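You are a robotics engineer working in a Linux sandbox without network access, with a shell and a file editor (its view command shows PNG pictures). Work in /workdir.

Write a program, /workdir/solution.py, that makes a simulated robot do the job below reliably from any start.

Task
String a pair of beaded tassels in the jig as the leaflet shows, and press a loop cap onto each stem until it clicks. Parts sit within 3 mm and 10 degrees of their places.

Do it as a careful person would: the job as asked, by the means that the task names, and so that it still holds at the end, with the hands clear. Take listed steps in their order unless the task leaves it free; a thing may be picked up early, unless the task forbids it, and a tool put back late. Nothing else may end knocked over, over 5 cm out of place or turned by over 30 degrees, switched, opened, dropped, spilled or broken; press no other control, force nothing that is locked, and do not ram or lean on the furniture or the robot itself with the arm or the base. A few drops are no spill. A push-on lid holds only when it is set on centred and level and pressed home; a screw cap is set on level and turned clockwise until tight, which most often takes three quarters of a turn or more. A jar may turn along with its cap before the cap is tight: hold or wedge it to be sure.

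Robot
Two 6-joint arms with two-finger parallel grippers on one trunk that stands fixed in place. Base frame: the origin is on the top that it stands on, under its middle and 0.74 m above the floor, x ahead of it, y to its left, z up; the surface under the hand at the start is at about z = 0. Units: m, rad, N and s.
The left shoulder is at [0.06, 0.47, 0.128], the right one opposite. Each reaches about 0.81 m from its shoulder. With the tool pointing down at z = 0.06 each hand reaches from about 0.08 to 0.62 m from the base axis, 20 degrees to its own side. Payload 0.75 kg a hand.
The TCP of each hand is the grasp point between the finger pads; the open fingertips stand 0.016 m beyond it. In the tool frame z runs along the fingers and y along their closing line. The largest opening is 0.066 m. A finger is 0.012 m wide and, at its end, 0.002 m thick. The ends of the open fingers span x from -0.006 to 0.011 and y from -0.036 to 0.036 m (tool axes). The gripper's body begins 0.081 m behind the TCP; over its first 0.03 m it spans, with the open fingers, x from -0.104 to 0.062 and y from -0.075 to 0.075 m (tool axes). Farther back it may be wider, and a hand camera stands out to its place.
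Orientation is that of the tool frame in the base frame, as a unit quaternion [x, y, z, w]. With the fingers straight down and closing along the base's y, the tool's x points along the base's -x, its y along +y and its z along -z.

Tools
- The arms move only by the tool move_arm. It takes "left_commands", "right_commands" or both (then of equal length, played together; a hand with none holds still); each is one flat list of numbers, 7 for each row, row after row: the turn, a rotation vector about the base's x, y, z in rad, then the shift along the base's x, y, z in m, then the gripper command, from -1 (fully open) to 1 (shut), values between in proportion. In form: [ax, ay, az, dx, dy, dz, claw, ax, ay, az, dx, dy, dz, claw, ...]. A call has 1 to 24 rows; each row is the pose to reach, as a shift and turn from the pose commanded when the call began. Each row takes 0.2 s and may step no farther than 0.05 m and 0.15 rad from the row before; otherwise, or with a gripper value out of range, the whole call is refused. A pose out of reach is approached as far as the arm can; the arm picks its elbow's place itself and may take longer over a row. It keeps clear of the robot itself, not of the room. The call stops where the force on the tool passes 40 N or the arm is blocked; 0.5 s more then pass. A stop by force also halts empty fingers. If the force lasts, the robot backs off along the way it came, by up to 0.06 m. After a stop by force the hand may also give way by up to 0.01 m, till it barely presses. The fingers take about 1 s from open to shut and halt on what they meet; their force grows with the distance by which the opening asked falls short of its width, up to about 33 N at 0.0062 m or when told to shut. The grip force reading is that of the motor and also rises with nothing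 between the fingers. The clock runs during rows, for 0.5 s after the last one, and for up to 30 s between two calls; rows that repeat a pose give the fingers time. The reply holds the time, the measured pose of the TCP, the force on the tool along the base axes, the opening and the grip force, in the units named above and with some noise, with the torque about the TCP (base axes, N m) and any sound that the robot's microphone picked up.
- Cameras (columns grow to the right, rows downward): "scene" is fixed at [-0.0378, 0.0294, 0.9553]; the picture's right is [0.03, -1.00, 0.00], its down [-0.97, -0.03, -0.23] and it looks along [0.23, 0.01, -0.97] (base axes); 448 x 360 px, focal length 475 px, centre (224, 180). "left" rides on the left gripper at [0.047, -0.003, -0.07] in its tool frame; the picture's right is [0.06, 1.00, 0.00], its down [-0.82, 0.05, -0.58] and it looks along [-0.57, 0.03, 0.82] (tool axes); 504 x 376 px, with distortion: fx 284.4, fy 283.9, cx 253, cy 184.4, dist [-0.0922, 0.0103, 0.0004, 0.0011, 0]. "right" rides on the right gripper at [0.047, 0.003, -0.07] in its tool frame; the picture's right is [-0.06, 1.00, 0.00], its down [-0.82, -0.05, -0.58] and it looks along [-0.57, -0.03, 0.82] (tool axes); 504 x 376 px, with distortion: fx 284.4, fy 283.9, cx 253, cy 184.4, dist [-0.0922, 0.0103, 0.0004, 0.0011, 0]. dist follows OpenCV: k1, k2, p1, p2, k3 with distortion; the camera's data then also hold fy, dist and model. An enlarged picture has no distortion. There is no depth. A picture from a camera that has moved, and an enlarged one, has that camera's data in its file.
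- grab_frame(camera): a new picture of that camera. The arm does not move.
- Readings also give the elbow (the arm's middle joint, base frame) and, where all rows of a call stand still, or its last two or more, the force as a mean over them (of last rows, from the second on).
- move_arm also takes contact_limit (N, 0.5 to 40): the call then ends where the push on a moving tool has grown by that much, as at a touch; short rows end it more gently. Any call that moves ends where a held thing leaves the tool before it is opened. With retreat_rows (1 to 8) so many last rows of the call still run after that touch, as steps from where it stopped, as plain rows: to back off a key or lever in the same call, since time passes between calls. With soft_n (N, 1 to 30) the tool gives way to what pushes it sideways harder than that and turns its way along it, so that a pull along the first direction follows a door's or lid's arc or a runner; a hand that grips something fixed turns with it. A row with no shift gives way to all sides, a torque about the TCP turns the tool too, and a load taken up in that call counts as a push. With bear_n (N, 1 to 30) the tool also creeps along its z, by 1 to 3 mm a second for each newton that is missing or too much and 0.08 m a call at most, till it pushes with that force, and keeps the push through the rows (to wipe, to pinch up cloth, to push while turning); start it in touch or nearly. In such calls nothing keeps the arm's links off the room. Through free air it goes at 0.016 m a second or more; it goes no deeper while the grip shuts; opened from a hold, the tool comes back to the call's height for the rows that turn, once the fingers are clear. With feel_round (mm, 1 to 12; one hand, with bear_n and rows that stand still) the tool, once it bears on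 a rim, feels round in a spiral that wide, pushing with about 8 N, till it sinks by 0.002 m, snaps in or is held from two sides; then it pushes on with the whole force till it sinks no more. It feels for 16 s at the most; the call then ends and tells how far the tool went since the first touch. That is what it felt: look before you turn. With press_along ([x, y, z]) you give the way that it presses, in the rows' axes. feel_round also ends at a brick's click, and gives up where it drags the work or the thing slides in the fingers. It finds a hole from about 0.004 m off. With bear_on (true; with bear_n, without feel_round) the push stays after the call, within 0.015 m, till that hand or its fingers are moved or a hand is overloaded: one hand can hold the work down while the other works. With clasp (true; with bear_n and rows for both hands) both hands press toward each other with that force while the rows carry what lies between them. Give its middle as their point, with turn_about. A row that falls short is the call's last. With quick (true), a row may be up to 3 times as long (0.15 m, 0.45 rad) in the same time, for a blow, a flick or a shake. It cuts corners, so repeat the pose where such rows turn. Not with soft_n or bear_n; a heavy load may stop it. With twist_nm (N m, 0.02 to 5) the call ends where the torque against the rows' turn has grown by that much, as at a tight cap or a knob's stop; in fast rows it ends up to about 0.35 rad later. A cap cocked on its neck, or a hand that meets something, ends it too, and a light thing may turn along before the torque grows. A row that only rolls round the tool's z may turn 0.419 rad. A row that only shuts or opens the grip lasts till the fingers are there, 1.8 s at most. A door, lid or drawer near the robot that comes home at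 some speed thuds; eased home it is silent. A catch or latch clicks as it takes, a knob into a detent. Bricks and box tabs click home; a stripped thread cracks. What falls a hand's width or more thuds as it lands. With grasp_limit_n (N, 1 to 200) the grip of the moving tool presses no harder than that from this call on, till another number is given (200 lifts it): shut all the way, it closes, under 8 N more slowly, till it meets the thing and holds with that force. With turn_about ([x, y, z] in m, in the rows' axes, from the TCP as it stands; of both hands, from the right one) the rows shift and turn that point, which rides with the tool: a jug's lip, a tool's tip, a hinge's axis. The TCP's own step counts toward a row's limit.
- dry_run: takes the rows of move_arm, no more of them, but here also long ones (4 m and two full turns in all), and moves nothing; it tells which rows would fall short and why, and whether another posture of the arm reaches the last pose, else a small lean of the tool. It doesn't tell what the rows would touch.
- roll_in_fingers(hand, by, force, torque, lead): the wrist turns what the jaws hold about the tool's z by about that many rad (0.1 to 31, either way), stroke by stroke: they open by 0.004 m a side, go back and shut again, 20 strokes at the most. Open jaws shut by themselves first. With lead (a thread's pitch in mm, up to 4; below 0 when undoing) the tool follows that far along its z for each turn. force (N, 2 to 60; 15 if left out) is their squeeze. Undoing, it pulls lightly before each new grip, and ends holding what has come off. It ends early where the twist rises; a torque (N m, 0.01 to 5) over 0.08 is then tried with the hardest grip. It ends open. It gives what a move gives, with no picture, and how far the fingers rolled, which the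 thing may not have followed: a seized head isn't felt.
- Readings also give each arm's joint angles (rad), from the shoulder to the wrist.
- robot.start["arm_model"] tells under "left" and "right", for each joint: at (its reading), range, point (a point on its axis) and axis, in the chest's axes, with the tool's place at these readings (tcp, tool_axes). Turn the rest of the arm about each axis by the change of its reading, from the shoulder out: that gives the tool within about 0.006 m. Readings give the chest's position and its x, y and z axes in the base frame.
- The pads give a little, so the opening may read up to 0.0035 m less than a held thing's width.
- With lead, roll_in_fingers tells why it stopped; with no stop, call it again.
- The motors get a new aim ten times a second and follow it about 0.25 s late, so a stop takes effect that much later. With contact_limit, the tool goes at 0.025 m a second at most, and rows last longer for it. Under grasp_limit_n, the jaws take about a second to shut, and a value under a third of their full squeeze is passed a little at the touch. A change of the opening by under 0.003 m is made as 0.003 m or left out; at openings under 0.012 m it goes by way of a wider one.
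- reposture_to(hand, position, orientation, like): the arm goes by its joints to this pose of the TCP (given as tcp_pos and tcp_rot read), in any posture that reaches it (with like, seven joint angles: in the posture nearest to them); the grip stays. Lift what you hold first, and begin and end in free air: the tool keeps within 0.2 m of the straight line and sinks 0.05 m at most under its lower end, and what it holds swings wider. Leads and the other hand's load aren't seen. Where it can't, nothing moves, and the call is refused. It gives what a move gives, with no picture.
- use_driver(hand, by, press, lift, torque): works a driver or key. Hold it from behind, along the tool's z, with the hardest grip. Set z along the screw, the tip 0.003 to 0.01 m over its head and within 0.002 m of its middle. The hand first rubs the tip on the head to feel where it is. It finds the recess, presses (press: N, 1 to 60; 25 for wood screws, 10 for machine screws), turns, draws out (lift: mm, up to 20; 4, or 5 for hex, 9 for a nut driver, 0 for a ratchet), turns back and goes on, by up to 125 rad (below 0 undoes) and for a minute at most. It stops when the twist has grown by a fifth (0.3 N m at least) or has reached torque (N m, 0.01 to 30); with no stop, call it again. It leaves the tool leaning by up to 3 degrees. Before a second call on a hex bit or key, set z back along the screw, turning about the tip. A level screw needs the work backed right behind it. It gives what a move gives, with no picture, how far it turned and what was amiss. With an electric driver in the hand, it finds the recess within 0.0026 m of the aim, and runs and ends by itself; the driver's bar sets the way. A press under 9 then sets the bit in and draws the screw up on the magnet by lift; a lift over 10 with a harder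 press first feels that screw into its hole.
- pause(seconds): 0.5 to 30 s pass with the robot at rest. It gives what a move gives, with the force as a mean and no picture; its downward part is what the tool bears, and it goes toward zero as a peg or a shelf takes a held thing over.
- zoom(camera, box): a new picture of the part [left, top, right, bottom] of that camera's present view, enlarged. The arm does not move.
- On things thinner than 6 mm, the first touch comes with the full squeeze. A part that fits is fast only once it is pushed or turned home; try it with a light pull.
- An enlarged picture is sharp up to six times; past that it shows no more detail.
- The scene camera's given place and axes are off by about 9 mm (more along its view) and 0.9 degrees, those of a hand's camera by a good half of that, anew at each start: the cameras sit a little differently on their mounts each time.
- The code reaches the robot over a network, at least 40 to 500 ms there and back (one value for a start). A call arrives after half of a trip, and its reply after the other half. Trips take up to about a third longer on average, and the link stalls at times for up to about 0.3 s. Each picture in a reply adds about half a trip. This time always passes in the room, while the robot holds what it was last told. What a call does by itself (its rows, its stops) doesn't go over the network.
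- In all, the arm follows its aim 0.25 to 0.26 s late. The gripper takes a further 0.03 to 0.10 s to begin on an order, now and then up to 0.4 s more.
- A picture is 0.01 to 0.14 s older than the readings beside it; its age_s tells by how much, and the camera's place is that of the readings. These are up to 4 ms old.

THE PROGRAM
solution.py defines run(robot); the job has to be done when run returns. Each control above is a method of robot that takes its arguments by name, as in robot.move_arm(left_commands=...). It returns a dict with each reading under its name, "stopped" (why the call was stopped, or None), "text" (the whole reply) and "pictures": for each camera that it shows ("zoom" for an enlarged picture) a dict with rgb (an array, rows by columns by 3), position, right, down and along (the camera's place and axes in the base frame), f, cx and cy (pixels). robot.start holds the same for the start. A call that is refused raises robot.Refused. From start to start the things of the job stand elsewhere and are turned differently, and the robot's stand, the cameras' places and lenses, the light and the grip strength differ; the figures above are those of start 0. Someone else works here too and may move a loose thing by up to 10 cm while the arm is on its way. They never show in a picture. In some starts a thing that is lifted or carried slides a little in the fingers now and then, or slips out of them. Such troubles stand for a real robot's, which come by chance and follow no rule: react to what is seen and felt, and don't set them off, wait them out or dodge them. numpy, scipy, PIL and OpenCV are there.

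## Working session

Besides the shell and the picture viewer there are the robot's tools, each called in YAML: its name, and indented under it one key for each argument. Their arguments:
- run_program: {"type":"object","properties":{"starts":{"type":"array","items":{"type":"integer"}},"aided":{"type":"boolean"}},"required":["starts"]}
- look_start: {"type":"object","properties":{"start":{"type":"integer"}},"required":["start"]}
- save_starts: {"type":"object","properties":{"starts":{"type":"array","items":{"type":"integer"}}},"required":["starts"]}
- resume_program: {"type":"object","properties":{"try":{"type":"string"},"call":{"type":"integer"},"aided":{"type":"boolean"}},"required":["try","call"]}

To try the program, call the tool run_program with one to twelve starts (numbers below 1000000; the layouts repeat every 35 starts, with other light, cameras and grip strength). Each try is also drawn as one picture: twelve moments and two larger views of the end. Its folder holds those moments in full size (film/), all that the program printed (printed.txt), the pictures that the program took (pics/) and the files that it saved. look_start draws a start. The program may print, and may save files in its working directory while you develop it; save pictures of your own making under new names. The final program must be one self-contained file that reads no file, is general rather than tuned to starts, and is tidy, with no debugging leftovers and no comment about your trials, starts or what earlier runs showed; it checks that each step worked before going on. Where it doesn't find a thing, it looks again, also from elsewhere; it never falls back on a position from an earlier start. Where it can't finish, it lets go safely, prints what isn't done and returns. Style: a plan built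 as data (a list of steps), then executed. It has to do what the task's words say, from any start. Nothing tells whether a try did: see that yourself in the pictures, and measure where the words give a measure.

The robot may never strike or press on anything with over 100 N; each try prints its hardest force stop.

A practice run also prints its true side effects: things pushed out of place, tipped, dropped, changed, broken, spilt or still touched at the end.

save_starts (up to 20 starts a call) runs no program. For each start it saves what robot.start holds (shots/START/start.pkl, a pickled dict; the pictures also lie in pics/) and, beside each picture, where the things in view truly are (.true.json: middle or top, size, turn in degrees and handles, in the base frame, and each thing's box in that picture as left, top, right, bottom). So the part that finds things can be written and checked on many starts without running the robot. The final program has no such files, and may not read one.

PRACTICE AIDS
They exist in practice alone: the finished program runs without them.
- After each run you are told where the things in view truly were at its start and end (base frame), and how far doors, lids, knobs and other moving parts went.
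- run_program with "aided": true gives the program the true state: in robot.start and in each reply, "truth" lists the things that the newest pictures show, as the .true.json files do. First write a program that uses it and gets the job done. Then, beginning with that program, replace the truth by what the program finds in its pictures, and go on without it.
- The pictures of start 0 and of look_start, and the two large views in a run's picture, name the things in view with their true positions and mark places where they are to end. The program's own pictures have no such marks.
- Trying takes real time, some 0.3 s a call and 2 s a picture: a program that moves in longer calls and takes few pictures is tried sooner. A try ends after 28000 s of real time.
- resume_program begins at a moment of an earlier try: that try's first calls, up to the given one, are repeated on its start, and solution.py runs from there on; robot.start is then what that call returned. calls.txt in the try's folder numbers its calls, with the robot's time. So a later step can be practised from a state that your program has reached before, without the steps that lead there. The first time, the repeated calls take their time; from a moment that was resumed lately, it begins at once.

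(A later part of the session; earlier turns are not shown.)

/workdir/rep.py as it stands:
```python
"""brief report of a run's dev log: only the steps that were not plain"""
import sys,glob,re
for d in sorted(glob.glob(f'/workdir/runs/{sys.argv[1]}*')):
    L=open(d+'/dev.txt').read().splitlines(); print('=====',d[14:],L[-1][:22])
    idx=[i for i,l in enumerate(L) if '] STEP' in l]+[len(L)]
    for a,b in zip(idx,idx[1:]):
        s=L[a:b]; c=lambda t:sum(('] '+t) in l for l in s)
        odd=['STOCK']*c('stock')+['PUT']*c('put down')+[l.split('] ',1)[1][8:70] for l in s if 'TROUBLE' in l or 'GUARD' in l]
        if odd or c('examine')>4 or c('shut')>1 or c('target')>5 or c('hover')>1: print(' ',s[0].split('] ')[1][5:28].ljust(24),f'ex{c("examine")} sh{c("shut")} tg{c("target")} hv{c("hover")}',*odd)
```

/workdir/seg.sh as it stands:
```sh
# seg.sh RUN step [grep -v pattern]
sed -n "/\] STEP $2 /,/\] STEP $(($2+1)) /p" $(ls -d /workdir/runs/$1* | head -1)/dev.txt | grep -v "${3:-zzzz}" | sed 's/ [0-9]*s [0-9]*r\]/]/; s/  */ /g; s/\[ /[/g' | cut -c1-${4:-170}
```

run_program:
  starts: [139,137,144,141,140,154,156,166,149,172,174,179]
  aided: true

```text
start 139: the program ran to its end; ended at 1235 s after 697 calls; force stops 0; side effects: none; picture: runs/036_start139/film.png
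truly, at the start (base frame, m): tassel jig middle [0.241, 0.145, 0.021], turned -158.0 degrees; pink tassel middle [0.309, 0.361, 0.09], turned 90.0 degrees; brass bell cap middle [0.253, 0.361, 0.016], turned 90.0 degrees; pink silk ball middle [0.318, 0.245, 0.02], turned -95.0 degrees; stone spacer middle [0.109, 0.338, 0.005], turned -154.0 degrees; green drum bead middle [0.197, 0.361, 0.019], turned 90.0 degrees; stone spacer middle [0.161, 0.359, 0.005], turned -80.0 degrees; pearl bead middle [0.253, 0.305, 0.015], turned 90.0 degrees; pink tassel middle [0.309, -0.181, 0.09], turned 90.0 degrees; brass bell cap middle [0.253, -0.181, 0.016], turned 90.0 degrees; pink silk ball middle [0.212, -0.137, 0.02], turned -45.0 degrees; stone spacer middle [0.177, -0.036, 0.009], turned -57.0 degrees; green drum bead middle [0.35, -0.096, 0.01], turned 92.0 degrees; stone spacer middle [0.334, -0.033, 0.005], turned 23.0 degrees; pearl bead middle [0.18, -0.188, 0.015], turned 110.0 degrees; brass loop cap middle [0.182, 0.274, 0.014], turned -69.0 degrees
truly, at the end (base frame, m): tassel jig middle [0.241, 0.145, 0.021], turned -158.0 degrees; pink tassel middle [0.288, 0.163, 0.096], turned 54.0 degrees; brass bell cap middle [0.288, 0.162, 0.084], turned 54.0 degrees; pink silk ball middle [0.288, 0.164, 0.103], turned -88.0 degrees; stone spacer middle [0.289, 0.163, 0.15], turned -160.0 degrees; green drum bead middle [0.289, 0.163, 0.135], turned 97.0 degrees; stone spacer middle [0.288, 0.163, 0.119], turned -135.0 degrees; pearl bead middle [0.288, 0.163, 0.162], turned 80.0 degrees; pink tassel middle [0.195, 0.126, 0.096], turned -170.0 degrees; brass bell cap middle [0.195, 0.126, 0.084], turned 43.0 degrees; pink silk ball middle [0.195, 0.126,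 0.103], turned 43.0 degrees; stone spacer middle [0.195, 0.126, 0.119], turned -9.0 degrees; green drum bead middle [0.195, 0.126, 0.135], turned 149.0 degrees; stone spacer middle [0.194, 0.126, 0.15], turned 104.0 degrees; pearl bead middle [0.195, 0.126, 0.162], turned -127.0 degrees; brass loop cap middle [0.288, 0.163, 0.182], turned 22.0 degrees
Both tassels are strung and both caps have clicked.

start 137: the program ran to its end; ended at 1333 s after 742 calls; force stops 0; side effects: none; picture: runs/036_start137/film.png
truly, at the start (base frame, m): tassel jig middle [0.265, 0.114, 0.021], turned 19.0 degrees; pink tassel middle [0.359, 0.361, 0.09], turned 90.0 degrees; brass bell cap middle [0.295, 0.387, 0.016], turned -165.0 degrees; pink silk ball middle [0.359, 0.305, 0.02], turned 90.0 degrees; stone spacer middle [0.213, 0.354, 0.008], turned 21.0 degrees; green drum bead middle [0.246, 0.268, 0.019], turned -83.0 degrees; stone spacer middle [0.359, 0.249, 0.013], turned 90.0 degrees; pearl bead middle [0.106, 0.305, 0.007], turned -96.0 degrees; pink tassel middle [0.359, -0.181, 0.09], turned 90.0 degrees; brass bell cap middle [0.379, -0.116, 0.016], turned 174.0 degrees; pink silk ball middle [0.26, -0.139, 0.02], turned -21.0 degrees; stone spacer middle [0.261, -0.051, 0.013], turned 63.0 degrees; green drum bead middle [0.249, -0.218, 0.011], turned 171.0 degrees; stone spacer middle [0.354, -0.05, 0.013], turned 39.0 degrees; pearl bead middle [0.247, -0.181, 0.015], turned 90.0 degrees; brass loop cap middle [0.262, 0.227, 0.015], turned -38.0 degrees
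truly, at the end (base frame, m): tassel jig middle [0.265, 0.115, 0.021], turned 19.0 degrees; pink tassel middle [0.312, 0.131, 0.096], turned 54.0 degrees; brass bell cap middle [0.312, 0.131, 0.084], turned -176.0 degrees; pink silk ball middle [0.312, 0.131, 0.103], turned 60.0 degrees; stone spacer middle [0.312, 0.131, 0.15], turned 83.0 degrees; green drum bead middle [0.312, 0.131, 0.135], turned -97.0 degrees; stone spacer middle [0.312, 0.131, 0.119], turned 101.0 degrees; pearl bead middle [0.313, 0.13, 0.162], turned -144.0 degrees; pink tassel middle [0.217, 0.1, 0.096], turned 141.0 degrees; brass bell cap middle [0.218, 0.1, 0.084], turned 98.0 degrees; pink silk ball middle [0.217, 0.099, 0.103], turned -49.0 degrees; stone spacer middle [0.218, 0.1, 0.119], turned -96.0 degrees; green drum bead middle [0.218, 0.1, 0.135], turned -55.0 degrees; stone spacer middle [0.217, 0.1, 0.15], turned 71.0 degrees; pearl bead middle [0.217, 0.1, 0.162], turned 120.0 degrees; brass loop cap middle [0.312, 0.131, 0.182], turned -162.0 degrees
Both tassels are strung and both caps have clicked.

start 144: the program ran to its end; ended at 942 s after 556 calls; force stops 0; side effects: none; picture: runs/036_start144/film.png
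truly, at the start (base frame, m): tassel jig middle [0.248, 0.149, 0.021], turned 166.0 degrees; pink tassel middle [0.309, 0.361, 0.09], turned 90.0 degrees; brass bell cap middle [0.253, 0.361, 0.016], turned 90.0 degrees; pink silk ball middle [0.312, 0.293, 0.02], turned 76.0 degrees; stone spacer middle [0.197, 0.305, 0.013], turned 90.0 degrees; green drum bead middle [0.271, 0.323, 0.019], turned -74.0 degrees; stone spacer middle [0.332, 0.232, 0.013], turned -22.0 degrees; pearl bead middle [0.041, 0.308, 0.007], turned -52.0 degrees; pink tassel middle [0.309, -0.181, 0.09], turned 90.0 degrees; brass bell cap middle [0.253, -0.181, 0.016], turned 90.0 degrees; pink silk ball middle [0.197, -0.125, 0.02], turned 90.0 degrees; stone spacer middle [0.197, -0.069, 0.013], turned 90.0 degrees; green drum bead middle [0.38, -0.044, 0.011], turned -154.0 degrees; stone spacer middle [0.333, -0.138, 0.013], turned -162.0 degrees; pearl bead middle [0.335, -0.102, 0.015], turned 100.0 degrees; brass loop cap middle [0.178, 0.235, 0.015], turned -61.0 degrees
truly, at the end (base frame, m): tassel jig middle [0.248, 0.149, 0.021], turned 166.0 degrees; pink tassel middle [0.2, 0.162, 0.096], turned 56.0 degrees; brass bell cap middle [0.199, 0.162, 0.084], turned 60.0 degrees; pink silk ball middle [0.2, 0.162, 0.103], turned 54.0 degrees; stone spacer middle [0.2, 0.161, 0.119], turned 74.0 degrees; green drum bead middle [0.2, 0.162, 0.135], turned -104.0 degrees; stone spacer middle [0.2, 0.162, 0.15], turned -53.0 degrees; pearl bead middle [0.2, 0.162, 0.162], turned 8.0 degrees; pink tassel middle [0.297, 0.137, 0.096], turned 116.0 degrees; brass bell cap middle [0.297, 0.137, 0.084], turned 14.0 degrees; pink silk ball middle [0.297, 0.137, 0.103], turned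 33.0 degrees; stone spacer middle [0.297, 0.137, 0.15], turned 111.0 degrees; green drum bead middle [0.298, 0.137, 0.135], turned -165.0 degrees; stone spacer middle [0.297, 0.138, 0.119], turned 96.0 degrees; pearl bead middle [0.298, 0.138, 0.162], turned 74.0 degrees; brass loop cap middle [0.2, 0.162, 0.182], turned 166.0 degrees
Both tassels are strung and both caps have clicked.

start 141: the program ran to its end; ended at 1042 s after 631 calls; force stops 0; side effects: none; picture: runs/036_start141/film.png
truly, at the start (base frame, m): tassel jig middle [0.235, 0.021, 0.021], turned 56.0 degrees; pink tassel middle [0.309, 0.311, 0.09], turned 90.0 degrees; brass bell cap middle [0.253, 0.311, 0.016], turned 90.0 degrees; pink silk ball middle [0.325, 0.267, 0.02], turned 60.0 degrees; green drum bead middle [0.272, 0.148, 0.011], turned 76.0 degrees; stone spacer middle [0.343, 0.173, 0.008], turned -79.0 degrees; pearl bead middle [0.07, 0.269, 0.007], turned 0.0 degrees; pink tassel middle [0.309, -0.231, 0.09], turned 90.0 degrees; brass bell cap middle [0.229, -0.266, 0.013], turned -156.0 degrees; pink silk ball middle [0.197, -0.175, 0.02], turned 90.0 degrees; stone spacer middle [0.197, -0.119, 0.013], turned 90.0 degrees; green drum bead middle [0.353, -0.102, 0.01], turned 89.0 degrees; stone spacer middle [0.179, -0.245, 0.013], turned 117.0 degrees; pearl bead middle [0.146, -0.129, 0.008], turned 13.0 degrees; brass loop cap middle [0.214, 0.178, 0.015], turned 69.0 degrees; brass loop cap middle [0.253, -0.175, 0.02], turned 90.0 degrees
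truly, at the end (base frame, m): tassel jig middle [0.235, 0.021, 0.021], turned 56.0 degrees; pink tassel middle [0.263, 0.062, 0.096], turned 48.0 degrees; brass bell cap middle [0.264, 0.062, 0.084], turned 81.0 degrees; pink silk ball middle [0.263, 0.062, 0.103], turned 23.0 degrees; stone spacer middle [0.263, 0.062, 0.15], turned 99.0 degrees; green drum bead middle [0.263, 0.062, 0.135], turned 77.0 degrees; stone spacer middle [0.263, 0.062, 0.119], turned -121.0 degrees; pearl bead middle [0.264, 0.062, 0.162], turned 11.0 degrees; pink tassel middle [0.207, -0.02, 0.096], turned 96.0 degrees; brass bell cap middle [0.207, -0.02, 0.084], turned -40.0 degrees; pink silk ball middle [0.207, -0.02, 0.103], turned 104.0 degrees; stone spacer middle [0.207, -0.02, 0.15], turned 50.0 degrees; green drum bead middle [0.207, -0.02, 0.135], turned 80.0 degrees; stone spacer middle [0.208, -0.02, 0.119], turned 107.0 degrees; pearl bead middle [0.208, -0.02, 0.162], turned 50.0 degrees; brass loop cap middle [0.263, 0.062, 0.182], turned 56.0 degrees
Trouble on the right stem: the loop does not run along the jig.
Both tassels are strung and both caps have clicked.

start 140: the program ran to its end; ended at 1108 s after 666 calls; force stops 0; side effects: none; picture: runs/036_start140/film.png
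truly, at the start (base frame, m): tassel jig middle [0.235, -0.016, 0.021], turned -4.0 degrees; pink tassel middle [0.309, 0.311, 0.09], turned 90.0 degrees; brass bell cap middle [0.163, 0.329, 0.013], turned 24.0 degrees; pink silk ball middle [0.125, 0.253, 0.012], turned -116.0 degrees; stone spacer middle [0.209, 0.268, 0.013], turned -146.0 degrees; green drum bead middle [0.17, 0.157, 0.011], turned 159.0 degrees; stone spacer middle [0.343, 0.215, 0.008], turned -29.0 degrees; pearl bead middle [0.253, 0.255, 0.015], turned 90.0 degrees; pink tassel middle [0.309, -0.231, 0.09], turned 90.0 degrees; brass bell cap middle [0.253, -0.231, 0.016], turned 90.0 degrees; pink silk ball middle [0.231, -0.189, 0.02], turned 3.0 degrees; stone spacer middle [0.175, -0.163, 0.013], turned -81.0 degrees; green drum bead middle [0.313, -0.151, 0.019], turned 27.0 degrees; stone spacer middle [0.161, -0.247, 0.005], turned 127.0 degrees; pearl bead middle [0.197, -0.231, 0.015], turned 90.0 degrees; brass loop cap middle [0.131, 0.203, 0.007], turned 16.0 degrees
truly, at the end (base frame, m): tassel jig middle [0.235, -0.016, 0.021], turned -4.0 degrees; pink tassel middle [0.185, -0.012, 0.096], turned 48.0 degrees; brass bell cap middle [0.185, -0.011, 0.084], turned 73.0 degrees; pink silk ball middle [0.185, -0.012, 0.103], turned -140.0 degrees; stone spacer middle [0.185, -0.011, 0.119], turned 165.0 degrees; green drum bead middle [0.185, -0.012, 0.135], turned 125.0 degrees; stone spacer middle [0.185, -0.011, 0.15], turned -94.0 degrees; pearl bead middle [0.185, -0.012, 0.162], turned 24.0 degrees; pink tassel middle [0.284, -0.02, 0.096], turned 81.0 degrees; brass bell cap middle [0.284, -0.019, 0.084], turned 153.0 degrees; pink silk ball middle [0.285,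 -0.02, 0.103], turned 10.0 degrees; stone spacer middle [0.285, -0.02, 0.119], turned -62.0 degrees; green drum bead middle [0.284, -0.02, 0.135], turned 30.0 degrees; stone spacer middle [0.284, -0.02, 0.15], turned 99.0 degrees; pearl bead middle [0.284, -0.019, 0.162], turned 120.0 degrees; brass loop cap middle [0.186, -0.012, 0.183], turned -3.0 degrees
Trouble on the left stem: a move was halted (left hand out of reach, approached as far as the arm can: row 8 (row 8: joint 5 at its end (1 is at the shoulder); short by 0.001 m and 0.052 rad)).
Both tassels are strung and both caps have clicked.

start 154: the program ran to its end; ended at 983 s after 599 calls; force stops 0; side effects: none; picture: runs/036_start154/film.png
truly, at the start (base frame, m): tassel jig middle [0.253, -0.076, 0.021], turned -86.0 degrees; pink tassel middle [0.359, 0.211, 0.09], turned 90.0 degrees; brass bell cap middle [0.273, 0.231, 0.016], turned 179.0 degrees; pink silk ball middle [0.372, 0.032, 0.012], turned -25.0 degrees; stone spacer middle [0.23, 0.169, 0.013], turned 72.0 degrees; green drum bead middle [0.204, 0.223, 0.01], turned -90.0 degrees; stone spacer middle [0.385, 0.117, 0.013], turned -64.0 degrees; pearl bead middle [0.303, 0.155, 0.015], turned 90.0 degrees; pink tassel middle [0.359, -0.331, 0.09], turned 90.0 degrees; brass bell cap middle [0.303, -0.331, 0.016], turned 90.0 degrees; pink silk ball middle [0.247, -0.275, 0.02], turned 90.0 degrees; stone spacer middle [0.285, -0.273, 0.013], turned 92.0 degrees; green drum bead middle [0.381, -0.283, 0.019], turned -42.0 degrees; stone spacer middle [0.395, -0.187, 0.005], turned -9.0 degrees; pearl bead middle [0.195, -0.353, 0.007], turned 170.0 degrees; brass loop cap middle [0.286, 0.056,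 0.007], turned -146.0 degrees
truly, at the end (base frame, m): tassel jig middle [0.253, -0.076, 0.021], turned -86.0 degrees; pink tassel middle [0.25, -0.025, 0.096], turned 90.0 degrees; brass bell cap middle [0.25, -0.025, 0.084], turned -160.0 degrees; pink silk ball middle [0.25, -0.025, 0.103], turned -111.0 degrees; stone spacer middle [0.249, -0.025, 0.119], turned 51.0 degrees; green drum bead middle [0.25, -0.025, 0.135], turned -133.0 degrees; stone spacer middle [0.25, -0.025, 0.15], turned -19.0 degrees; pearl bead middle [0.25, -0.025, 0.162], turned 30.0 degrees; pink tassel middle [0.256, -0.125, 0.096], turned 92.0 degrees; brass bell cap middle [0.256, -0.125, 0.084], turned 92.0 degrees; pink silk ball middle [0.256, -0.126, 0.103], turned 98.0 degrees; stone spacer middle [0.257, -0.125, 0.119], turned 83.0 degrees; green drum bead middle [0.257, -0.125, 0.135], turned -40.0 degrees; stone spacer middle [0.257, -0.124, 0.15], turned -20.0 degrees; pearl bead middle [0.256, -0.125, 0.162], turned 155.0 degrees; brass loop cap middle [0.25, -0.025, 0.182], turned 94.0 degrees
Both tassels are strung and both caps have clicked.

start 156: the program ran to its end; ended at 1144 s after 571 calls; force stops 0; side effects: none; picture: runs/036_start156/film.png
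truly, at the start (base frame, m): tassel jig middle [0.321, -0.06, 0.021], turned 179.0 degrees; pink tassel middle [0.359, 0.261, 0.09], turned 90.0 degrees; brass bell cap middle [0.303, 0.261, 0.016], turned 90.0 degrees; pink silk ball middle [0.197, 0.328, 0.012], turned 76.0 degrees; stone spacer middle [0.247, 0.205, 0.013], turned 90.0 degrees; green drum bead middle [0.266, 0.278, 0.019], turned 81.0 degrees; stone spacer middle [0.359, 0.149, 0.013], turned 90.0 degrees; pearl bead middle [0.136, 0.23, 0.007], turned 115.0 degrees; pink tassel middle [0.359, -0.281, 0.09], turned 90.0 degrees; brass bell cap middle [0.303, -0.281, 0.016], turned 90.0 degrees; pink silk ball middle [0.233, -0.223, 0.02], turned 87.0 degrees; stone spacer middle [0.309, -0.21, 0.013], turned -175.0 degrees; green drum bead middle [0.375, -0.188, 0.019], turned 8.0 degrees; stone spacer middle [0.388, -0.133, 0.005], turned 125.0 degrees; brass loop cap middle [0.233, 0.115, 0.01], turned -108.0 degrees; blue silk ball middle [0.303, 0.149, 0.02], turned 90.0 degrees
truly, at the end (base frame, m): tassel jig middle [0.321, -0.06, 0.021], turned 179.0 degrees; pink tassel middle [0.271, -0.059, 0.096], turned 78.0 degrees; brass bell cap middle [0.271, -0.059, 0.084], turned 149.0 degrees; pink silk ball middle [0.271, -0.059, 0.103], turned -100.0 degrees; stone spacer middle [0.27, -0.059, 0.119], turned 87.0 degrees; green drum bead middle [0.271, -0.06, 0.135], turned 141.0 degrees; stone spacer middle [0.271, -0.059, 0.15], turned -75.0 degrees; pearl bead middle [0.271, -0.059, 0.162], turned 159.0 degrees; pink tassel middle [0.371, -0.06, 0.096], turned 87.0 degrees; brass bell cap middle [0.371, -0.06, 0.084], turned -1.0 degrees; pink silk ball middle [0.371, -0.06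, 0.103], turned 123.0 degrees; stone spacer middle [0.371, -0.06, 0.119], turned -129.0 degrees; green drum bead middle [0.371, -0.06, 0.135], turned 9.0 degrees; stone spacer middle [0.371, -0.06, 0.15], turned 140.0 degrees; pearl bead middle [0.371, -0.06, 0.162], turned 125.0 degrees; brass loop cap middle [0.271, -0.059, 0.182], turned 178.0 degrees
Both tassels are strung and both caps have clicked.

start 166: the program ran to its end; ended at 1265 s after 740 calls; force stops 0; side effects: none; picture: runs/036_start166/film.png
truly, at the start (base frame, m): tassel jig middle [0.25, 0.014, 0.021], turned -36.0 degrees; pink tassel middle [0.309, 0.261, 0.09], turned 90.0 degrees; brass bell cap middle [0.281, 0.203, 0.016], turned 150.0 degrees; pink silk ball middle [0.378, 0.211, 0.012], turned 65.0 degrees; stone spacer middle [0.199, 0.218, 0.013], turned 14.0 degrees; green drum bead middle [0.211, 0.274, 0.019], turned 108.0 degrees; stone spacer middle [0.262, 0.297, 0.005], turned 180.0 degrees; pearl bead middle [0.162, 0.241, 0.007], turned -171.0 degrees; pink tassel middle [0.309, -0.281, 0.09], turned 90.0 degrees; brass bell cap middle [0.265, -0.316, 0.013], turned 23.0 degrees; pink silk ball middle [0.22, -0.229, 0.02], turned 0.0 degrees; stone spacer middle [0.197, -0.169, 0.013], turned 90.0 degrees; green drum bead middle [0.309, -0.225, 0.019], turned 90.0 degrees; stone spacer middle [0.309, -0.169, 0.013], turned 90.0 degrees; pearl bead middle [0.141, -0.209, 0.007], turned 20.0 degrees; brass loop cap middle [0.212, 0.119, 0.011], turned -100.0 degrees
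truly, at the end (base frame, m): tassel jig middle [0.25, 0.014, 0.021], turned -36.0 degrees; pink tassel middle [0.21, 0.043, 0.096], turned 63.0 degrees; brass bell cap middle [0.209, 0.044, 0.084], turned 138.0 degrees; pink silk ball middle [0.209, 0.044, 0.103], turned -117.0 degrees; stone spacer middle [0.209, 0.044, 0.15], turned 5.0 degrees; green drum bead middle [0.209, 0.044, 0.135], turned 77.0 degrees; stone spacer middle [0.209, 0.043, 0.119], turned 135.0 degrees; pearl bead middle [0.209, 0.043, 0.162], turned -175.0 degrees; pink tassel middle [0.29, -0.015, 0.096], turned 145.0 degrees; brass bell cap middle [0.291, -0.015, 0.084], turned 128.0 degrees; pink silk ball middle [0.291, -0.015, 0.103], turned -76.0 degrees; stone spacer middle [0.291, -0.015, 0.15], turned 165.0 degrees; green drum bead middle [0.29, -0.015, 0.135], turned 153.0 degrees; stone spacer middle [0.291, -0.015, 0.119], turned 104.0 degrees; pearl bead middle [0.291, -0.015, 0.162], turned -24.0 degrees; brass loop cap middle [0.21, 0.043, 0.182], turned 144.0 degrees
Trouble on the left stem: the silk ball does not go on.
Both tassels are strung and both caps have clicked.

start 149: the program ran to its end; ended at 1067 s after 639 calls; force stops 0; side effects: none; picture: runs/036_start149/film.png
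truly, at the start (base frame, m): tassel jig middle [0.326, 0.074, 0.021], turned -23.0 degrees; pink tassel middle [0.359, 0.361, 0.09], turned 90.0 degrees; brass bell cap middle [0.303, 0.361, 0.016], turned 90.0 degrees; pink silk ball middle [0.424, 0.306, 0.012], turned 118.0 degrees; stone spacer middle [0.125, 0.343, 0.005], turned 121.0 degrees; stone spacer middle [0.359, 0.249, 0.013], turned 90.0 degrees; pink tassel middle [0.359, -0.168, 0.09], turned 95.0 degrees; brass bell cap middle [0.289, -0.19, 0.016], turned 171.0 degrees; pink silk ball middle [0.283, -0.115, 0.02], turned 156.0 degrees; stone spacer middle [0.238, -0.066, 0.013], turned 95.0 degrees; green drum bead middle [0.354, -0.112, 0.019], turned 95.0 degrees; stone spacer middle [0.35, -0.056, 0.013], turned 95.0 degrees; pearl bead middle [0.247, -0.177, 0.015], turned 95.0 degrees; brass loop cap middle [0.354, 0.194, 0.007], turned -44.0 degrees; brass loop cap middle [0.325, -0.132, 0.015], turned -163.0 degrees; red drum bead middle [0.294, -0.061, 0.019], turned 95.0 degrees
truly, at the end (base frame, m): tassel jig middle [0.326, 0.074, 0.021], turned -23.0 degrees; pink tassel middle [0.28, 0.094, 0.096], turned 57.0 degrees; brass bell cap middle [0.28, 0.094, 0.084], turned 57.0 degrees; pink silk ball middle [0.279, 0.093, 0.103], turned 179.0 degrees; stone spacer middle [0.279, 0.093, 0.15], turned -166.0 degrees; green drum bead middle [0.28, 0.094, 0.135], turned 131.0 degrees; stone spacer middle [0.28, 0.093, 0.119], turned 56.0 degrees; pearl bead middle [0.279, 0.093, 0.162], turned 55.0 degrees; pink tassel middle [0.373, 0.054, 0.096], turned 127.0 degrees; brass bell cap middle [0.373, 0.055, 0.084], turned 94.0 degrees; pink silk ball middle [0.373, 0.054, 0.103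], turned 94.0 degrees; stone spacer middle [0.373, 0.055, 0.119], turned 120.0 degrees; green drum bead middle [0.373, 0.055, 0.135], turned 48.0 degrees; stone spacer middle [0.373, 0.054, 0.15], turned 103.0 degrees; pearl bead middle [0.373, 0.054, 0.162], turned 134.0 degrees; brass loop cap middle [0.28, 0.094, 0.182], turned -23.0 degrees
Trouble on the left stem: a move was halted (left hand out of reach, approached as far as the arm can: row 2 (row 2: the arm would meet the robot's body; short by 0.007 m and 0.035 rad)).
Both tassels are strung and both caps have clicked.

start 172: the program ran to its end; ended at 1119 s after 566 calls; force stops 0; side effects: none; picture: runs/036_start172/film.png
truly, at the start (base frame, m): tassel jig middle [0.265, 0.114, 0.021], turned 19.0 degrees; pink tassel middle [0.359, 0.361, 0.09], turned 90.0 degrees; brass bell cap middle [0.295, 0.387, 0.016], turned -165.0 degrees; pink silk ball middle [0.359, 0.305, 0.02], turned 90.0 degrees; stone spacer middle [0.213, 0.354, 0.008], turned 21.0 degrees; green drum bead middle [0.246, 0.268, 0.019], turned -83.0 degrees; stone spacer middle [0.359, 0.249, 0.013], turned 90.0 degrees; pink tassel middle [0.359, -0.181, 0.09], turned 90.0 degrees; brass bell cap middle [0.379, -0.116, 0.016], turned 174.0 degrees; pink silk ball middle [0.26, -0.139, 0.02], turned -21.0 degrees; stone spacer middle [0.261, -0.051, 0.013], turned 63.0 degrees; green drum bead middle [0.249, -0.218, 0.011], turned 171.0 degrees; stone spacer middle [0.354, -0.05, 0.013], turned 39.0 degrees; pearl bead middle [0.247, -0.181, 0.015], turned 90.0 degrees; brass loop cap middle [0.262, 0.227, 0.015], turned -38.0 degrees; brass loop cap middle [0.34, -0.085, 0.015], turned -89.0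 degrees
truly, at the end (base frame, m): tassel jig middle [0.265, 0.114, 0.021], turned 19.0 degrees; pink tassel middle [0.313, 0.13, 0.096], turned 55.0 degrees; brass bell cap middle [0.312, 0.131, 0.084], turned -161.0 degrees; pink silk ball middle [0.312, 0.13, 0.103], turned 68.0 degrees; stone spacer middle [0.313, 0.13, 0.15], turned 75.0 degrees; green drum bead middle [0.313, 0.13, 0.135], turned -89.0 degrees; stone spacer middle [0.313, 0.13, 0.119], turned 58.0 degrees; pearl bead middle [0.312, 0.13, 0.162], turned -81.0 degrees; pink tassel middle [0.218, 0.097, 0.096], turned 135.0 degrees; brass bell cap middle [0.219, 0.097, 0.084], turned 62.0 degrees; pink silk ball middle [0.219, 0.097, 0.103], turned 26.0 degrees; stone spacer middle [0.218, 0.097, 0.15], turned 47.0 degrees; green drum bead middle [0.219, 0.098, 0.135], turned 166.0 degrees; stone spacer middle [0.218, 0.097, 0.119], turned 48.0 degrees; pearl bead middle [0.219, 0.097, 0.162], turned 104.0 degrees; brass loop cap middle [0.313, 0.13, 0.182], turned 19.0 degrees
Both tassels are strung and both caps have clicked.

start 174: the program ran to its end; ended at 1127 s after 623 calls; force stops 0; side effects: none; picture: runs/036_start174/film.png
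truly, at the start (base frame, m): tassel jig middle [0.241, 0.145, 0.021], turned -158.0 degrees; pink tassel middle [0.309, 0.361, 0.09], turned 90.0 degrees; brass bell cap middle [0.253, 0.361, 0.016], turned 90.0 degrees; pink silk ball middle [0.318, 0.245, 0.02], turned -95.0 degrees; stone spacer middle [0.109, 0.338, 0.005], turned -154.0 degrees; green drum bead middle [0.197, 0.361, 0.019], turned 90.0 degrees; stone spacer middle [0.161, 0.359, 0.005], turned -80.0 degrees; pearl bead middle [0.253, 0.305, 0.015], turned 90.0 degrees; pink tassel middle [0.309, -0.181, 0.09], turned 90.0 degrees; brass bell cap middle [0.253, -0.181, 0.016], turned 90.0 degrees; pink silk ball middle [0.212, -0.137, 0.02], turned -45.0 degrees; stone spacer middle [0.177, -0.036, 0.009], turned -57.0 degrees; green drum bead middle [0.35, -0.096, 0.01], turned 92.0 degrees; stone spacer middle [0.334, -0.033, 0.005], turned 23.0 degrees; pearl bead middle [0.18, -0.188, 0.015], turned 110.0 degrees; brass loop cap middle [0.182, 0.274, 0.014], turned -69.0 degrees
truly, at the end (base frame, m): tassel jig middle [0.241, 0.145, 0.021], turned -158.0 degrees; pink tassel middle [0.288, 0.163, 0.096], turned 69.0 degrees; brass bell cap middle [0.288, 0.163, 0.084], turned 75.0 degrees; pink silk ball middle [0.288, 0.164, 0.103], turned -112.0 degrees; stone spacer middle [0.288, 0.163, 0.15], turned -122.0 degrees; green drum bead middle [0.288, 0.163, 0.135], turned 84.0 degrees; stone spacer middle [0.288, 0.164, 0.119], turned -40.0 degrees; pearl bead middle [0.288, 0.164, 0.162], turned 81.0 degrees; pink tassel middle [0.194, 0.127, 0.096], turned -144.0 degrees; brass bell cap middle [0.193, 0.127, 0.084], turned 24.0 degrees; pink silk ball middle [0.193, 0.127,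 0.103], turned 59.0 degrees; stone spacer middle [0.193, 0.127, 0.15], turned -8.0 degrees; green drum bead middle [0.194, 0.127, 0.135], turned 155.0 degrees; stone spacer middle [0.194, 0.127, 0.119], turned 47.0 degrees; pearl bead middle [0.194, 0.127, 0.162], turned 61.0 degrees; brass loop cap middle [0.288, 0.163, 0.182], turned 22.0 degrees
Trouble on the left stem: a move was halted (left hand out of reach, approached as far as the arm can: row 3 (row 3: the arm would meet the robot's body; short by 0.004 m and 0.017 rad)).
Both tassels are strung and both caps have clicked.

start 179: the program ran to its end; ended at 934 s after 572 calls; force stops 0; side effects: none; picture: runs/036_start179/film.png
truly, at the start (base frame, m): tassel jig middle [0.248, 0.149, 0.021], turned 166.0 degrees; pink tassel middle [0.309, 0.361, 0.09], turned 90.0 degrees; brass bell cap middle [0.253, 0.361, 0.016], turned 90.0 degrees; pink silk ball middle [0.312, 0.293, 0.02], turned 76.0 degrees; stone spacer middle [0.197, 0.305, 0.013], turned 90.0 degrees; green drum bead middle [0.271, 0.323, 0.019], turned -74.0 degrees; stone spacer middle [0.332, 0.232, 0.013], turned -22.0 degrees; pearl bead middle [0.041, 0.308, 0.007], turned -52.0 degrees; pink tassel middle [0.309, -0.181, 0.09], turned 90.0 degrees; brass bell cap middle [0.253, -0.181, 0.016], turned 90.0 degrees; pink silk ball middle [0.197, -0.125, 0.02], turned 90.0 degrees; stone spacer middle [0.197, -0.069, 0.013], turned 90.0 degrees; green drum bead middle [0.38, -0.044, 0.011], turned -154.0 degrees; stone spacer middle [0.333, -0.138, 0.013], turned -162.0 degrees; pearl bead middle [0.335, -0.102, 0.015], turned 100.0 degrees; brass loop cap middle [0.178, 0.235, 0.015], turned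 -61.0 degrees
truly, at the end (base frame, m): tassel jig middle [0.248, 0.149, 0.021], turned 166.0 degrees; pink tassel middle [0.2, 0.162, 0.096], turned 44.0 degrees; brass bell cap middle [0.199, 0.162, 0.084], turned 71.0 degrees; pink silk ball middle [0.199, 0.162, 0.103], turned 11.0 degrees; stone spacer middle [0.2, 0.162, 0.119], turned 80.0 degrees; green drum bead middle [0.2, 0.161, 0.135], turned -100.0 degrees; stone spacer middle [0.2, 0.161, 0.15], turned -68.0 degrees; pearl bead middle [0.2, 0.162, 0.162], turned -19.0 degrees; pink tassel middle [0.296, 0.137, 0.096], turned 130.0 degrees; brass bell cap middle [0.296, 0.137, 0.084], turned -8.0 degrees; pink silk ball middle [0.296, 0.137, 0.103], turned 1.0 degrees; stone spacer middle [0.296, 0.137, 0.15], turned 100.0 degrees; green drum bead middle [0.296, 0.137, 0.135], turned -95.0 degrees; stone spacer middle [0.296, 0.138, 0.119], turned 105.0 degrees; pearl bead middle [0.296, 0.138, 0.162], turned 66.0 degrees; brass loop cap middle [0.2, 0.162, 0.182], turned 166.0 degrees
Both tassels are strung and both caps have clicked.
```

```bash
cd /workdir; python3 rep.py 036 | cut -c1-250; sh seg.sh 036_start141 15 | cut -c1-200 | head -70
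```

```text
===== 036_start137 [741 1330s 3065r] targ
  1 set the tassel in pla  ex2 sh2 tg3 hv1 PUT
  13 set the pearl in pla  ex17 sh1 tg3 hv1 STOCK STOCK STOCK
===== 036_start139 [696 1232s 2930r] targ
  1 set the tassel in pla  ex3 sh2 tg3 hv1 PUT
  6 set the stone spacer   ex6 sh1 tg3 hv1
  7 set the stone spacer   ex7 sh2 tg3 hv1 STOCK
  11 set the stone spacer  ex2 sh1 tg3 hv1 STOCK
===== 036_start140 [665 1103s 2640r] targ
  2 set the bell cap in p  ex1 sh1 tg5 hv2
  3 set the bell cap in p  ex3 sh1 tg5 hv2
  4 set the silk ball in   ex8 sh3 tg6 hv1 PUT PUT a move was halted (left hand out of reach, approached as far a
  6 set the stone spacer   ex1 sh1 tg5 hv2
===== 036_start141 [630 1038s 2683r] targ
  4 set the silk ball in   ex1 sh1 tg5 hv2
  15 turn the loop and pr  ex0 sh4 tg9 hv4 the loop does not run along the jig
  16 set the loop cap on   ex4 sh1 tg3 hv1 STOCK
===== 036_start144 [555 939s 2419r] targe
  1 set the tassel in pla  ex4 sh2 tg3 hv1 PUT
  15 turn the loop and pr  ex0 sh2 tg5 hv2
===== 036_start149 [638 1061s 2637r] targ
  0 set the tassel in pla  ex1 sh1 tg5 hv2
  1 set the tassel in pla  ex2 sh2 tg3 hv1 PUT
  3 set the bell cap in p  ex1 sh1 tg5 hv2
  4 set the silk ball in   ex5 sh2 tg4 hv1 PUT
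  5 set the silk ball in   ex2 sh1 tg5 hv2
  11 set the stone spacer  ex3 sh1 tg3 hv1 a move was halted (left hand out of reach, approached as far a
===== 036_start154 [598 979s 2483r] targe
  4 set the silk ball in   ex5 sh2 tg3 hv1 PUT
  7 set the stone spacer   ex2 sh1 tg3 hv1 STOCK
===== 036_start156 [570 1139s 2674r] targ
  4 set the silk ball in   ex5 sh2 tg3 hv1 PUT
  15 turn the loop and pr  ex0 sh2 tg5 hv2
===== 036_start166 [739 1260s 2946r] targ
  4 set the silk ball in   ex9 sh3 tg19 hv7 PUT PUT the silk ball does not go on
  5 set the silk ball in   ex1 sh1 tg5 hv2
  11 set the stone spacer  ex2 sh1 tg3 hv1 STOCK
===== 036_start172 [565 1114s 2604r] targ
  1 set the tassel in pla  ex2 sh2 tg3 hv1 PUT
===== 036_start174 [622 1124s 2673r] targ
  1 set the tassel in pla  ex2 sh2 tg3 hv1 PUT
  7 set the stone spacer   ex2 sh1 tg3 hv1 a move was halted (left hand out of reach, approached as far a
  16 set the loop cap on   ex4 sh1 tg5 hv1 STOCK
===== 036_start179 [571 931s 2365r] targe
  1 set the tassel in pla  ex3 sh2 tg3 hv1 PUT
[504] STEP 15 turn the loop and press the cap home 1
[505] target loop cap #134 0.56 at [211.2 -20.4 177.4] moved [0.2 0.5 0.1] tilt 0 loop 106 brass
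[507] target loop cap #135 0.69 at [210.9 -19.4 177.5] moved [-0.3 1. 0.1] tilt 0 loop 102 brass
[511] shut opening 0.7 force 32.9 
[512] hover miss [1.1 0.2 1.4] F [5.3, 15.8, 9.7] op 0.7 
[513] down miss [-1.6 -3.5 0. ] F [-3.2, -9.4, 9.3] op 0.7 snap
[517] target loop cap #136 0.61 at [210.5 -20.4 177.5] moved [-0.4 -1.1 0.1] tilt 0 loop 51 brass
[519] target loop cap #137 0.58 at [210.7 -20.6 177.5] moved [0.1 -0.1 0.1] tilt 0 loop 50 brass
[522] shut opening 0.7 force 32.7 
[523] hover miss [-0.2 -0.3 2.1] F [-3.3, -13.7, -0.4] op 0.7 
[526] target loop cap #138 0.63 at [210.2 -21.2 177.5] moved [-0.5 -0.7 0.1] tilt 0 loop 51 brass
[528] target loop cap #139 0.54 at [210.3 -21.3 177.5] moved [0.1 -0.1 0.1] tilt 0 loop 58 brass
[531] shut opening 0.7 force 33.1 
[532] hover miss [0.2 0.2 2.2] F [5.4, 17.1, 7.8] op 0.7 
[535] target loop cap #140 0.65 at [211.3 -20. 177.4] moved [1. 1.3 0.1] tilt 0 loop 50 brass
[537] target loop cap #141 0.57 at [211.5 -20.4 177.5] moved [0.2 -0.4 0.1] tilt 0 loop 58 brass
[540] shut opening 0.7 force 33.2 
[541] hover miss [-0.2 -0.6 2.4] F [-3.5, -8.7, 0.8] op 0.7 
[543] TROUBLE the loop does not run along the jig
[547] target loop cap #142 0.61 at [211.4 -20.4 177.4] moved [-0.1 0. 0.1] tilt 0 loop 52 brass
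[547] STEP 16 set the loop cap on 0
```

```bash
cd /workdir && grep " stock " runs/036_start137/dev.txt | cut -c1-520; sh seg.sh 036_start137 13 "stock\|pick" | cut -c1-190 | head -40
```

```text
[40 42s 515r] stock jig [269.4 115.9  40.1] yaw 20 off [4.4 1.9 0. ] tasse(362,-183)1.0 silk (364,307)1.0 silk (264,-140)1.0 tasse(363,363)1.0 bell (300,389)1.0 bell (385,-116)1.0 spare(307,251)1.0 stone(363,251)0.9 spare(310,-70)0.9 stone(265,-51)0.9 bell (257,232)0.9 stone(359,-50)0.9 pearl(110,307)0.9 loop (343,-83)0.8 pearl(251,-183)0.8 drum (254,-219)0.8 stone(216,356)0.7 drum (251,272)0.7 stone(426,217)0.5 stone(117,-376)0.4 pearl(159,-434)0.4
[506 840s 2092r] stock jig [269.4 115.8  39.9] yaw 19 off [4.4 1.8 0. ] spare(307,251)1.0 spare(310,-72)0.9 loop (347,-82)0.9 pearl(251,-184)0.8 loop (261,231)0.7 stone(197,54)0.4 pearl(105,-375)0.3
[561 965s 2383r] stock jig [269.3 116.7  40. ] yaw 19 off [4.3 2.7 0. ] spare(307,251)1.0 loop (346,-83)0.9 pearl(251,-184)0.9 spare(310,-72)0.9 loop (261,231)0.7 stone(173,-502)0.5 stone(163,-421)0.4 stone(481,-200)0.3
[621 1093s 2619r] stock jig [269.2 116.8  40.1] yaw 19 off [4.2 2.8 0. ] spare(307,251)1.0 spare(310,-70)0.9 loop (346,-83)0.9 pearl(251,-184)0.9 loop (261,231)0.7 stone(496,-200)0.7 pearl(424,209)0.6 stone(170,-435)0.4
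[447] STEP 13 set the pearl in place 1
[450] examine stone spacer #114 0.62 at [251.4 -183.8 0.9] moved [0.5 -0.8 -14. ] tilt 5 [('pearl', 0, 5, 14, 0)] {'stone': 46, 'pearl': 43} 1 plain
[454] examine stone spacer #115 0.58 at [429.1 209.2 21.5] moved [5.1 0.5 13.4] tilt 80 [] {'stone': 27, 'pearl': 3} 1 plain
[459] examine stone spacer #116 0.25 at [113.3 -376.3 7.3] moved [5.9 -3. -7.5] tilt 64 [] {'stone': 1, 'pearl': -1} 1 plain
[463] examine stone spacer #117 0.12 at [431.3 208.8 16.9] moved [0.5 0.1 6.6] tilt 81 [] {'stone': 1, 'pearl': -2} 2 plain
[466] examine stone spacer #118 0.32 at [154.3 -422.9 9. ] moved [-5.2 11. 4.3] tilt 91 [] {'stone': 3, 'pearl': 2} 1 plain
[509] examine stone spacer #119 0.67 at [251.2 -183.9 1.5] moved [0.2 -0.4 -13.4] tilt 5 [('pearl', 0, 5, 14, 0)] {'stone': 48, 'pearl': 44} 1 plain
[512] examine stone spacer #120 0.43 at [197.8 60.3 9. ] moved [1.8 10.8 4.7] tilt 34 [] {'stone': 6, 'pearl': 3} 1 plain
[515] examine pearl #121 0.25 at [210.4 49.8 10.8] moved [9.9 7.5 2.3] tilt 78 [] {'stone': -10, 'pearl': -5} 2 plain
[518] examine stone spacer #122 0.37 at [116.2 -374.3 8. ] moved [10.8 0.3 -2.2] tilt 70 [] {'stone': 2, 'pearl': 1} 1 plain
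[520] examine pearl #123 0.24 at [104.7 -376. 6.2] moved [-0.1 -2.6 -0.9] tilt 87 [] {'stone': -11, 'pearl': -4} 2 plain
[564] examine stone spacer #124 0.65 at [251.1 -183.9 1.2] moved [0.1 -0.2 -13.5] tilt 4 [('pearl', 0, 6, 14, 0)] {'stone': 49, 'pearl': 43} 1 plain
[567] examine stone spacer #125 0.50 at [500.6 -192.8 7.9] moved [11.3 13.5 -6.6] tilt 75 [] {'stone': 9, 'pearl': 2} 1 plain
[570] examine stone spacer #126 0.16 at [500.9 -194. 12.1] moved [7.5 5.1 3.6] tilt 76 [] {'stone': 10, 'pearl': 5} 2 plain
[574] examine stone spacer #127 0.27 at [165.5 -433. 11. ] moved [4.1 2.7 2.8] tilt 79 [] {'stone': 4, 'pearl': 1} 1 plain
[580] examine stone spacer #128 0.28 at [162.6 -503.2 9.5] moved [0.8 4.5 0.6] tilt 64 [] {'stone': 3, 'pearl': -1} 1 plain
[624] examine pearl #129 0.71 at [250.6 -183.6 15.3] moved [-0.5 -0.1 0.9] tilt 0 [('pearl', 1, 5, 0, 0)] {'stone': 43, 'pearl': 45} 1 plain
[626] examine pearl #130 0.73 at [250.5 -183.4 15.4] moved [-0.1 0.3 0.1] tilt 0 [('pearl', 1, 5, 0, 0)] {'pearl': 43} 2 plain
[630] grasp miss [-0.4 1.4 1.6] cost 3.1 jaws 28 tilt 25 pitch 25 spot [4. 0. 12.5]
[631] shut opening 15.6 force 27.4 
[633] held pearl #131 0.71 at [2.8 0.2 14.5] moved [0.6 -0.7 0.1] turned 0 pitch 25 roll -0 
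[635] target rod #132 0.66 at [220.5 96.4 179.6] moved [-0.9 1.7 -0. ] tilt 1 brass
[637] target rod #133 0.66 at [220.8 96.2 179.7] moved [-0.6 1.6 -0. ] tilt 0 brass
[637] crossing [220.8 96.2 179.9] [0.2]
[639] held pearl #134 0.71 at [2.6 -0. 14.9] moved [-0.1 -0.2 0.4] turned 1 pitch 25 roll -0 
[640] hover miss [0.3 0.4 0.1] F [2.9, 20.6, 4.5] op 15.6 
[641] down miss [-0. -0.9 -0.8] F [3.8, 22.2, 4.0] op 15.6 
[642] held pearl #135 0.63 at [2.6 0. 14.9] moved [-0. 0. -0.] turned 0 pitch 25 roll -1 
[643] down miss [-0.6 -1.5 0.4] F [3.9, 19.5, 4.1] op 15.6 
[644] held pearl #136 0.68 at [2.6 -0. 14.8] moved [0. -0. -0.1] turned 0 pitch 25 roll -1 
[647] target pearl #137 0.74 at [221. 96.5 163.6] moved [0.2 0.3 0.1] tilt 1 plain
[647] done [('drum', 0, 3, 135, 0), ('stone', 0, 3, 150, 0), ('pearl', 0, 3, 162, 0)]
[647] STEP 14 set the loop cap on 1
```

```bash
cd /workdir && sh seg.sh 036_start166 4 "target\|crossing" | cut -c1-170 | head -70
```

```text
[151] STEP 4 set the silk ball in place 0
[151] pick silk ball [381.6 217.3 8.8] known False left direct True cost 17.5
[154] examine silk ball #35 0.68 at [379.8 217.9 11.5] moved [-1.8 0.5 2.8] tilt 1 [('silk', 1, -1, 0, 180)] {'tasse': 0, 'silk ': 35} 1 pink
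[154] pick silk ball [379.8 217.9 11.5] known True left direct True cost 7.5
[157] examine silk ball #36 0.68 at [381.8 216.1 10.7] moved [2. -1.8 -0.8] tilt 0 [('silk', -1, 1, 1, 180)] {'silk ': 38} 2 pink
[157] flat [0. -0. 1.]
[157] pick silk ball [381.8 216.1 10.7] known True left direct False cost 48.7
[160] examine silk ball #37 0.70 at [379.8 217.6 11.2] moved [-2. 1.5 0.5] tilt 1 [('silk', 1, -1, 1, 180)] {'silk ': 43} 3 pink
[160] pick silk ball [379.8 217.6 11.2] known True left direct False cost 42.4
[164] grasp miss [0.5 -1. 0.5] cost 28.4 jaws 32 tilt 50 pitch 130 spot [2. 0. 13.]
[165] shut opening 24.5 force 30.8 
[167] held silk ball #38 0.55 at [2.4 0.8 17. ] moved [-0.8 -2. 2.9] turned 31 pitch 99 roll 2 
[174] put down silk ball [199.7 -99.1 15.5] 58.728030853317456
[174] pick silk ball [199.7 -99.1 15.5] known False left direct True cost 3.2
[177] examine silk ball #39 0.76 at [200.9 -97.1 15.5] moved [1.1 1.9 -0. ] tilt 80 [('silk', 1, 1, -3, 81)] {'silk ': 40} 1 pink
[177] pick silk ball [200.9 -97.1 15.5] known False left direct True cost 5.2
[180] examine silk ball #40 0.80 at [200.3 -96.4 15.4] moved [-0.6 0.7 -0.1] tilt 98 [('silk', 2, 0, -2, 81)] {'silk ': 72} 2 pink
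[180] pick silk ball [200.3 -96.4 15.4] known True left direct True cost 7.2
[183] examine silk ball #41 0.70 at [200.7 -97.1 15.4] moved [0.4 -0.7 -0. ] tilt 99 [('silk', 1, 1, -2, 81)] {'silk ': 36} 3 pink
[183] pick silk ball [200.7 -97.1 15.4] known True left direct True cost 5.6
[187] grasp miss [-0.1 -0.8 1.2] cost 5.6 jaws 37 tilt 4 pitch 85 spot [4. 0. 8.]
[188] shut opening 24.5 force 31.4 
[190] held silk ball #42 0.73 at [1.6 -0.1 9.5] moved [-1.7 0.3 1. ] turned 2 pitch 83 roll 1 
[204] held silk ball #46 0.67 at [1.6 -0. 9.3] moved [0. 0.1 -0.2] turned 0 pitch 83 roll 0 
[205] hover miss [0.3 -0.2 0.6] F [-2.1, -1.9, 4.7] op 24.5 
[206] down miss [0.1 -2.3 9.7] F [-0.8, -3.2, 11.8] op 24.5 
[208] held silk ball #47 0.67 at [1.6 0. 9.2] moved [0. 0. -0.1] turned 1 pitch 84 roll 1 
[218] held silk ball #51 0.66 at [1.5 -0. 9.2] moved [-0.1 -0. 0. ] turned 0 pitch 84 roll 1 
[221] hover miss [-0.4 -0.1 -0.2] F [-1.4, -8.4, -4.5] op 24.5 
[222] down miss [0.3 -2. 9.4] F [0.2, -3.6, 10.6] op 24.5 
[224] held silk ball #52 0.65 at [1.5 -0. 9.2] moved [-0. 0. -0.] turned 0 pitch 84 roll 1 
[232] held silk ball #55 0.64 at [1.5 -0. 9.3] moved [-0. -0. 0.] turned 0 pitch 84 roll 1 
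[236] hover miss [0.4 0.4 -0.4] F [-0.5, -7.2, -4.4] op 24.5 
[237] down miss [-0.3 -2.9 9.2] F [0.4, -1.9, 10.3] op 24.5 
[239] held silk ball #56 0.67 at [1.5 -0. 9.2] moved [0. 0. -0.] turned 0 pitch 84 roll 1 
[246] held silk ball #59 0.63 at [1.7 0. 9. ] moved [0.1 0. -0.2] turned 1 pitch 83 roll 0 
[248] hover miss [0.5 0.4 -0.6] F [-0.4, -3.2, -6.0] op 24.5 
[249] down miss [1. -2.3 9.8] F [-0.3, -3.8, 11.0] op 24.5 
[251] held silk ball #60 0.67 at [1.6 -0. 9.2] moved [-0.1 -0. 0.1] turned 1 pitch 84 roll 1 
[262] held silk ball #64 0.65 at [1.6 -0. 9.1] moved [0. -0. -0.] turned 0 pitch 83 roll 1 
[264] hover miss [-0.4 0.4 -0.1] F [1.2, 7.2, 0.2] op 24.5 
[265] down miss [-0.6 -2.3 9.7] F [-0.2, -0.9, 11.2] op 24.5 
[267] held silk ball #65 0.69 at [1.6 -0. 9.1] moved [0. 0. -0.] turned 0 pitch 84 roll 1 
[277] held silk ball #69 0.67 at [1.6 -0. 9.1] moved [0. -0. -0.] turned 0 pitch 84 roll 1 
[280] hover miss [0.2 0.2 -1.1] F [1.6, -6.7, -3.0] op 24.5 
[281] down miss [-0.6 -2. 7.7] F [0.0, -0.8, 9.4] op 24.5 
[282] TROUBLE the silk ball does not go on
[290] put down silk ball [139.6 120.7 15.4] 44.0469772008707
[290] pick silk ball [139.6 120.7 15.4] known False left direct True cost 0.8
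[293] examine silk ball #70 0.75 at [140.7 120.9 12.6] moved [1.1 0.2 -2.8] tilt 41 [('silk', 1, 1, 0, 41)] {'silk ': 51} 1 pink
[293] pick silk ball [140.6 121. 12.5] known False left direct True cost 1.1
[296] examine silk ball #71 0.78 at [142.4 121.5 13.6] moved [1.8 0.5 1.1] tilt 41 [('silk', 0, 0, -1, 41)] {'silk ': 93} 2 pink
[296] pick silk ball [142.4 121.5 13.6] known True left direct True cost 3.3
[299] examine silk ball #72 0.77 at [140.7 121.2 12.7] moved [-1.7 -0.3 -0.9] tilt 41 [('silk', 1, 1, 0, 41)] {'silk ': 52} 3 pink
[299] pick silk ball [140.7 121.2 12.7] known True left direct True cost 0.8
[301] grasp miss [-0.2 -0.4 0.9] cost 0.8 jaws 37 tilt 11 pitch 30 spot [4. 0. 8.]
[302] shut opening 24.1 force 30.1 
[304] held silk ball #73 0.64 at [2.5 0. 8.4] moved [-1.1 -0.2 0.1] turned 2 pitch 30 roll -2 
[314] held silk ball #76 0.72 at [2.3 0.1 8.9] moved [-0.1 0.1 0.5] turned 1 pitch 29 roll -3 
[318] hover miss [-0.5 0.3 -0.9] F [-0.3, -1.6, 2.1] op 24.1 
[319] down miss [1.3 1.1 -0.6] F [-0.1, -3.4, 3.7] op 24.1 
[320] held silk ball #77 0.70 at [2.3 0.2 9. ] moved [-0. 0.1 0.1] turned 0 pitch 29 roll -3 
[321] down miss [-0.1 0.9 0.1] F [0.1, -1.0, 4.8] op 24.1 
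[322] down miss [-1.4 0.8 0.6] F [0.1, -1.4, 4.1] op 24.1 
[323] held silk ball #78 0.63 at [2.4 0.1 8.9] moved [0.1 -0.1 -0.2] turned 1 pitch 29 roll -2 
[326] done [('pink', 1, -1, 96, 0), ('bell', 1, 0, 84, 0), ('silk', 1, 0, 104, 0)]
[326] STEP 5 set the silk ball in place 1
```

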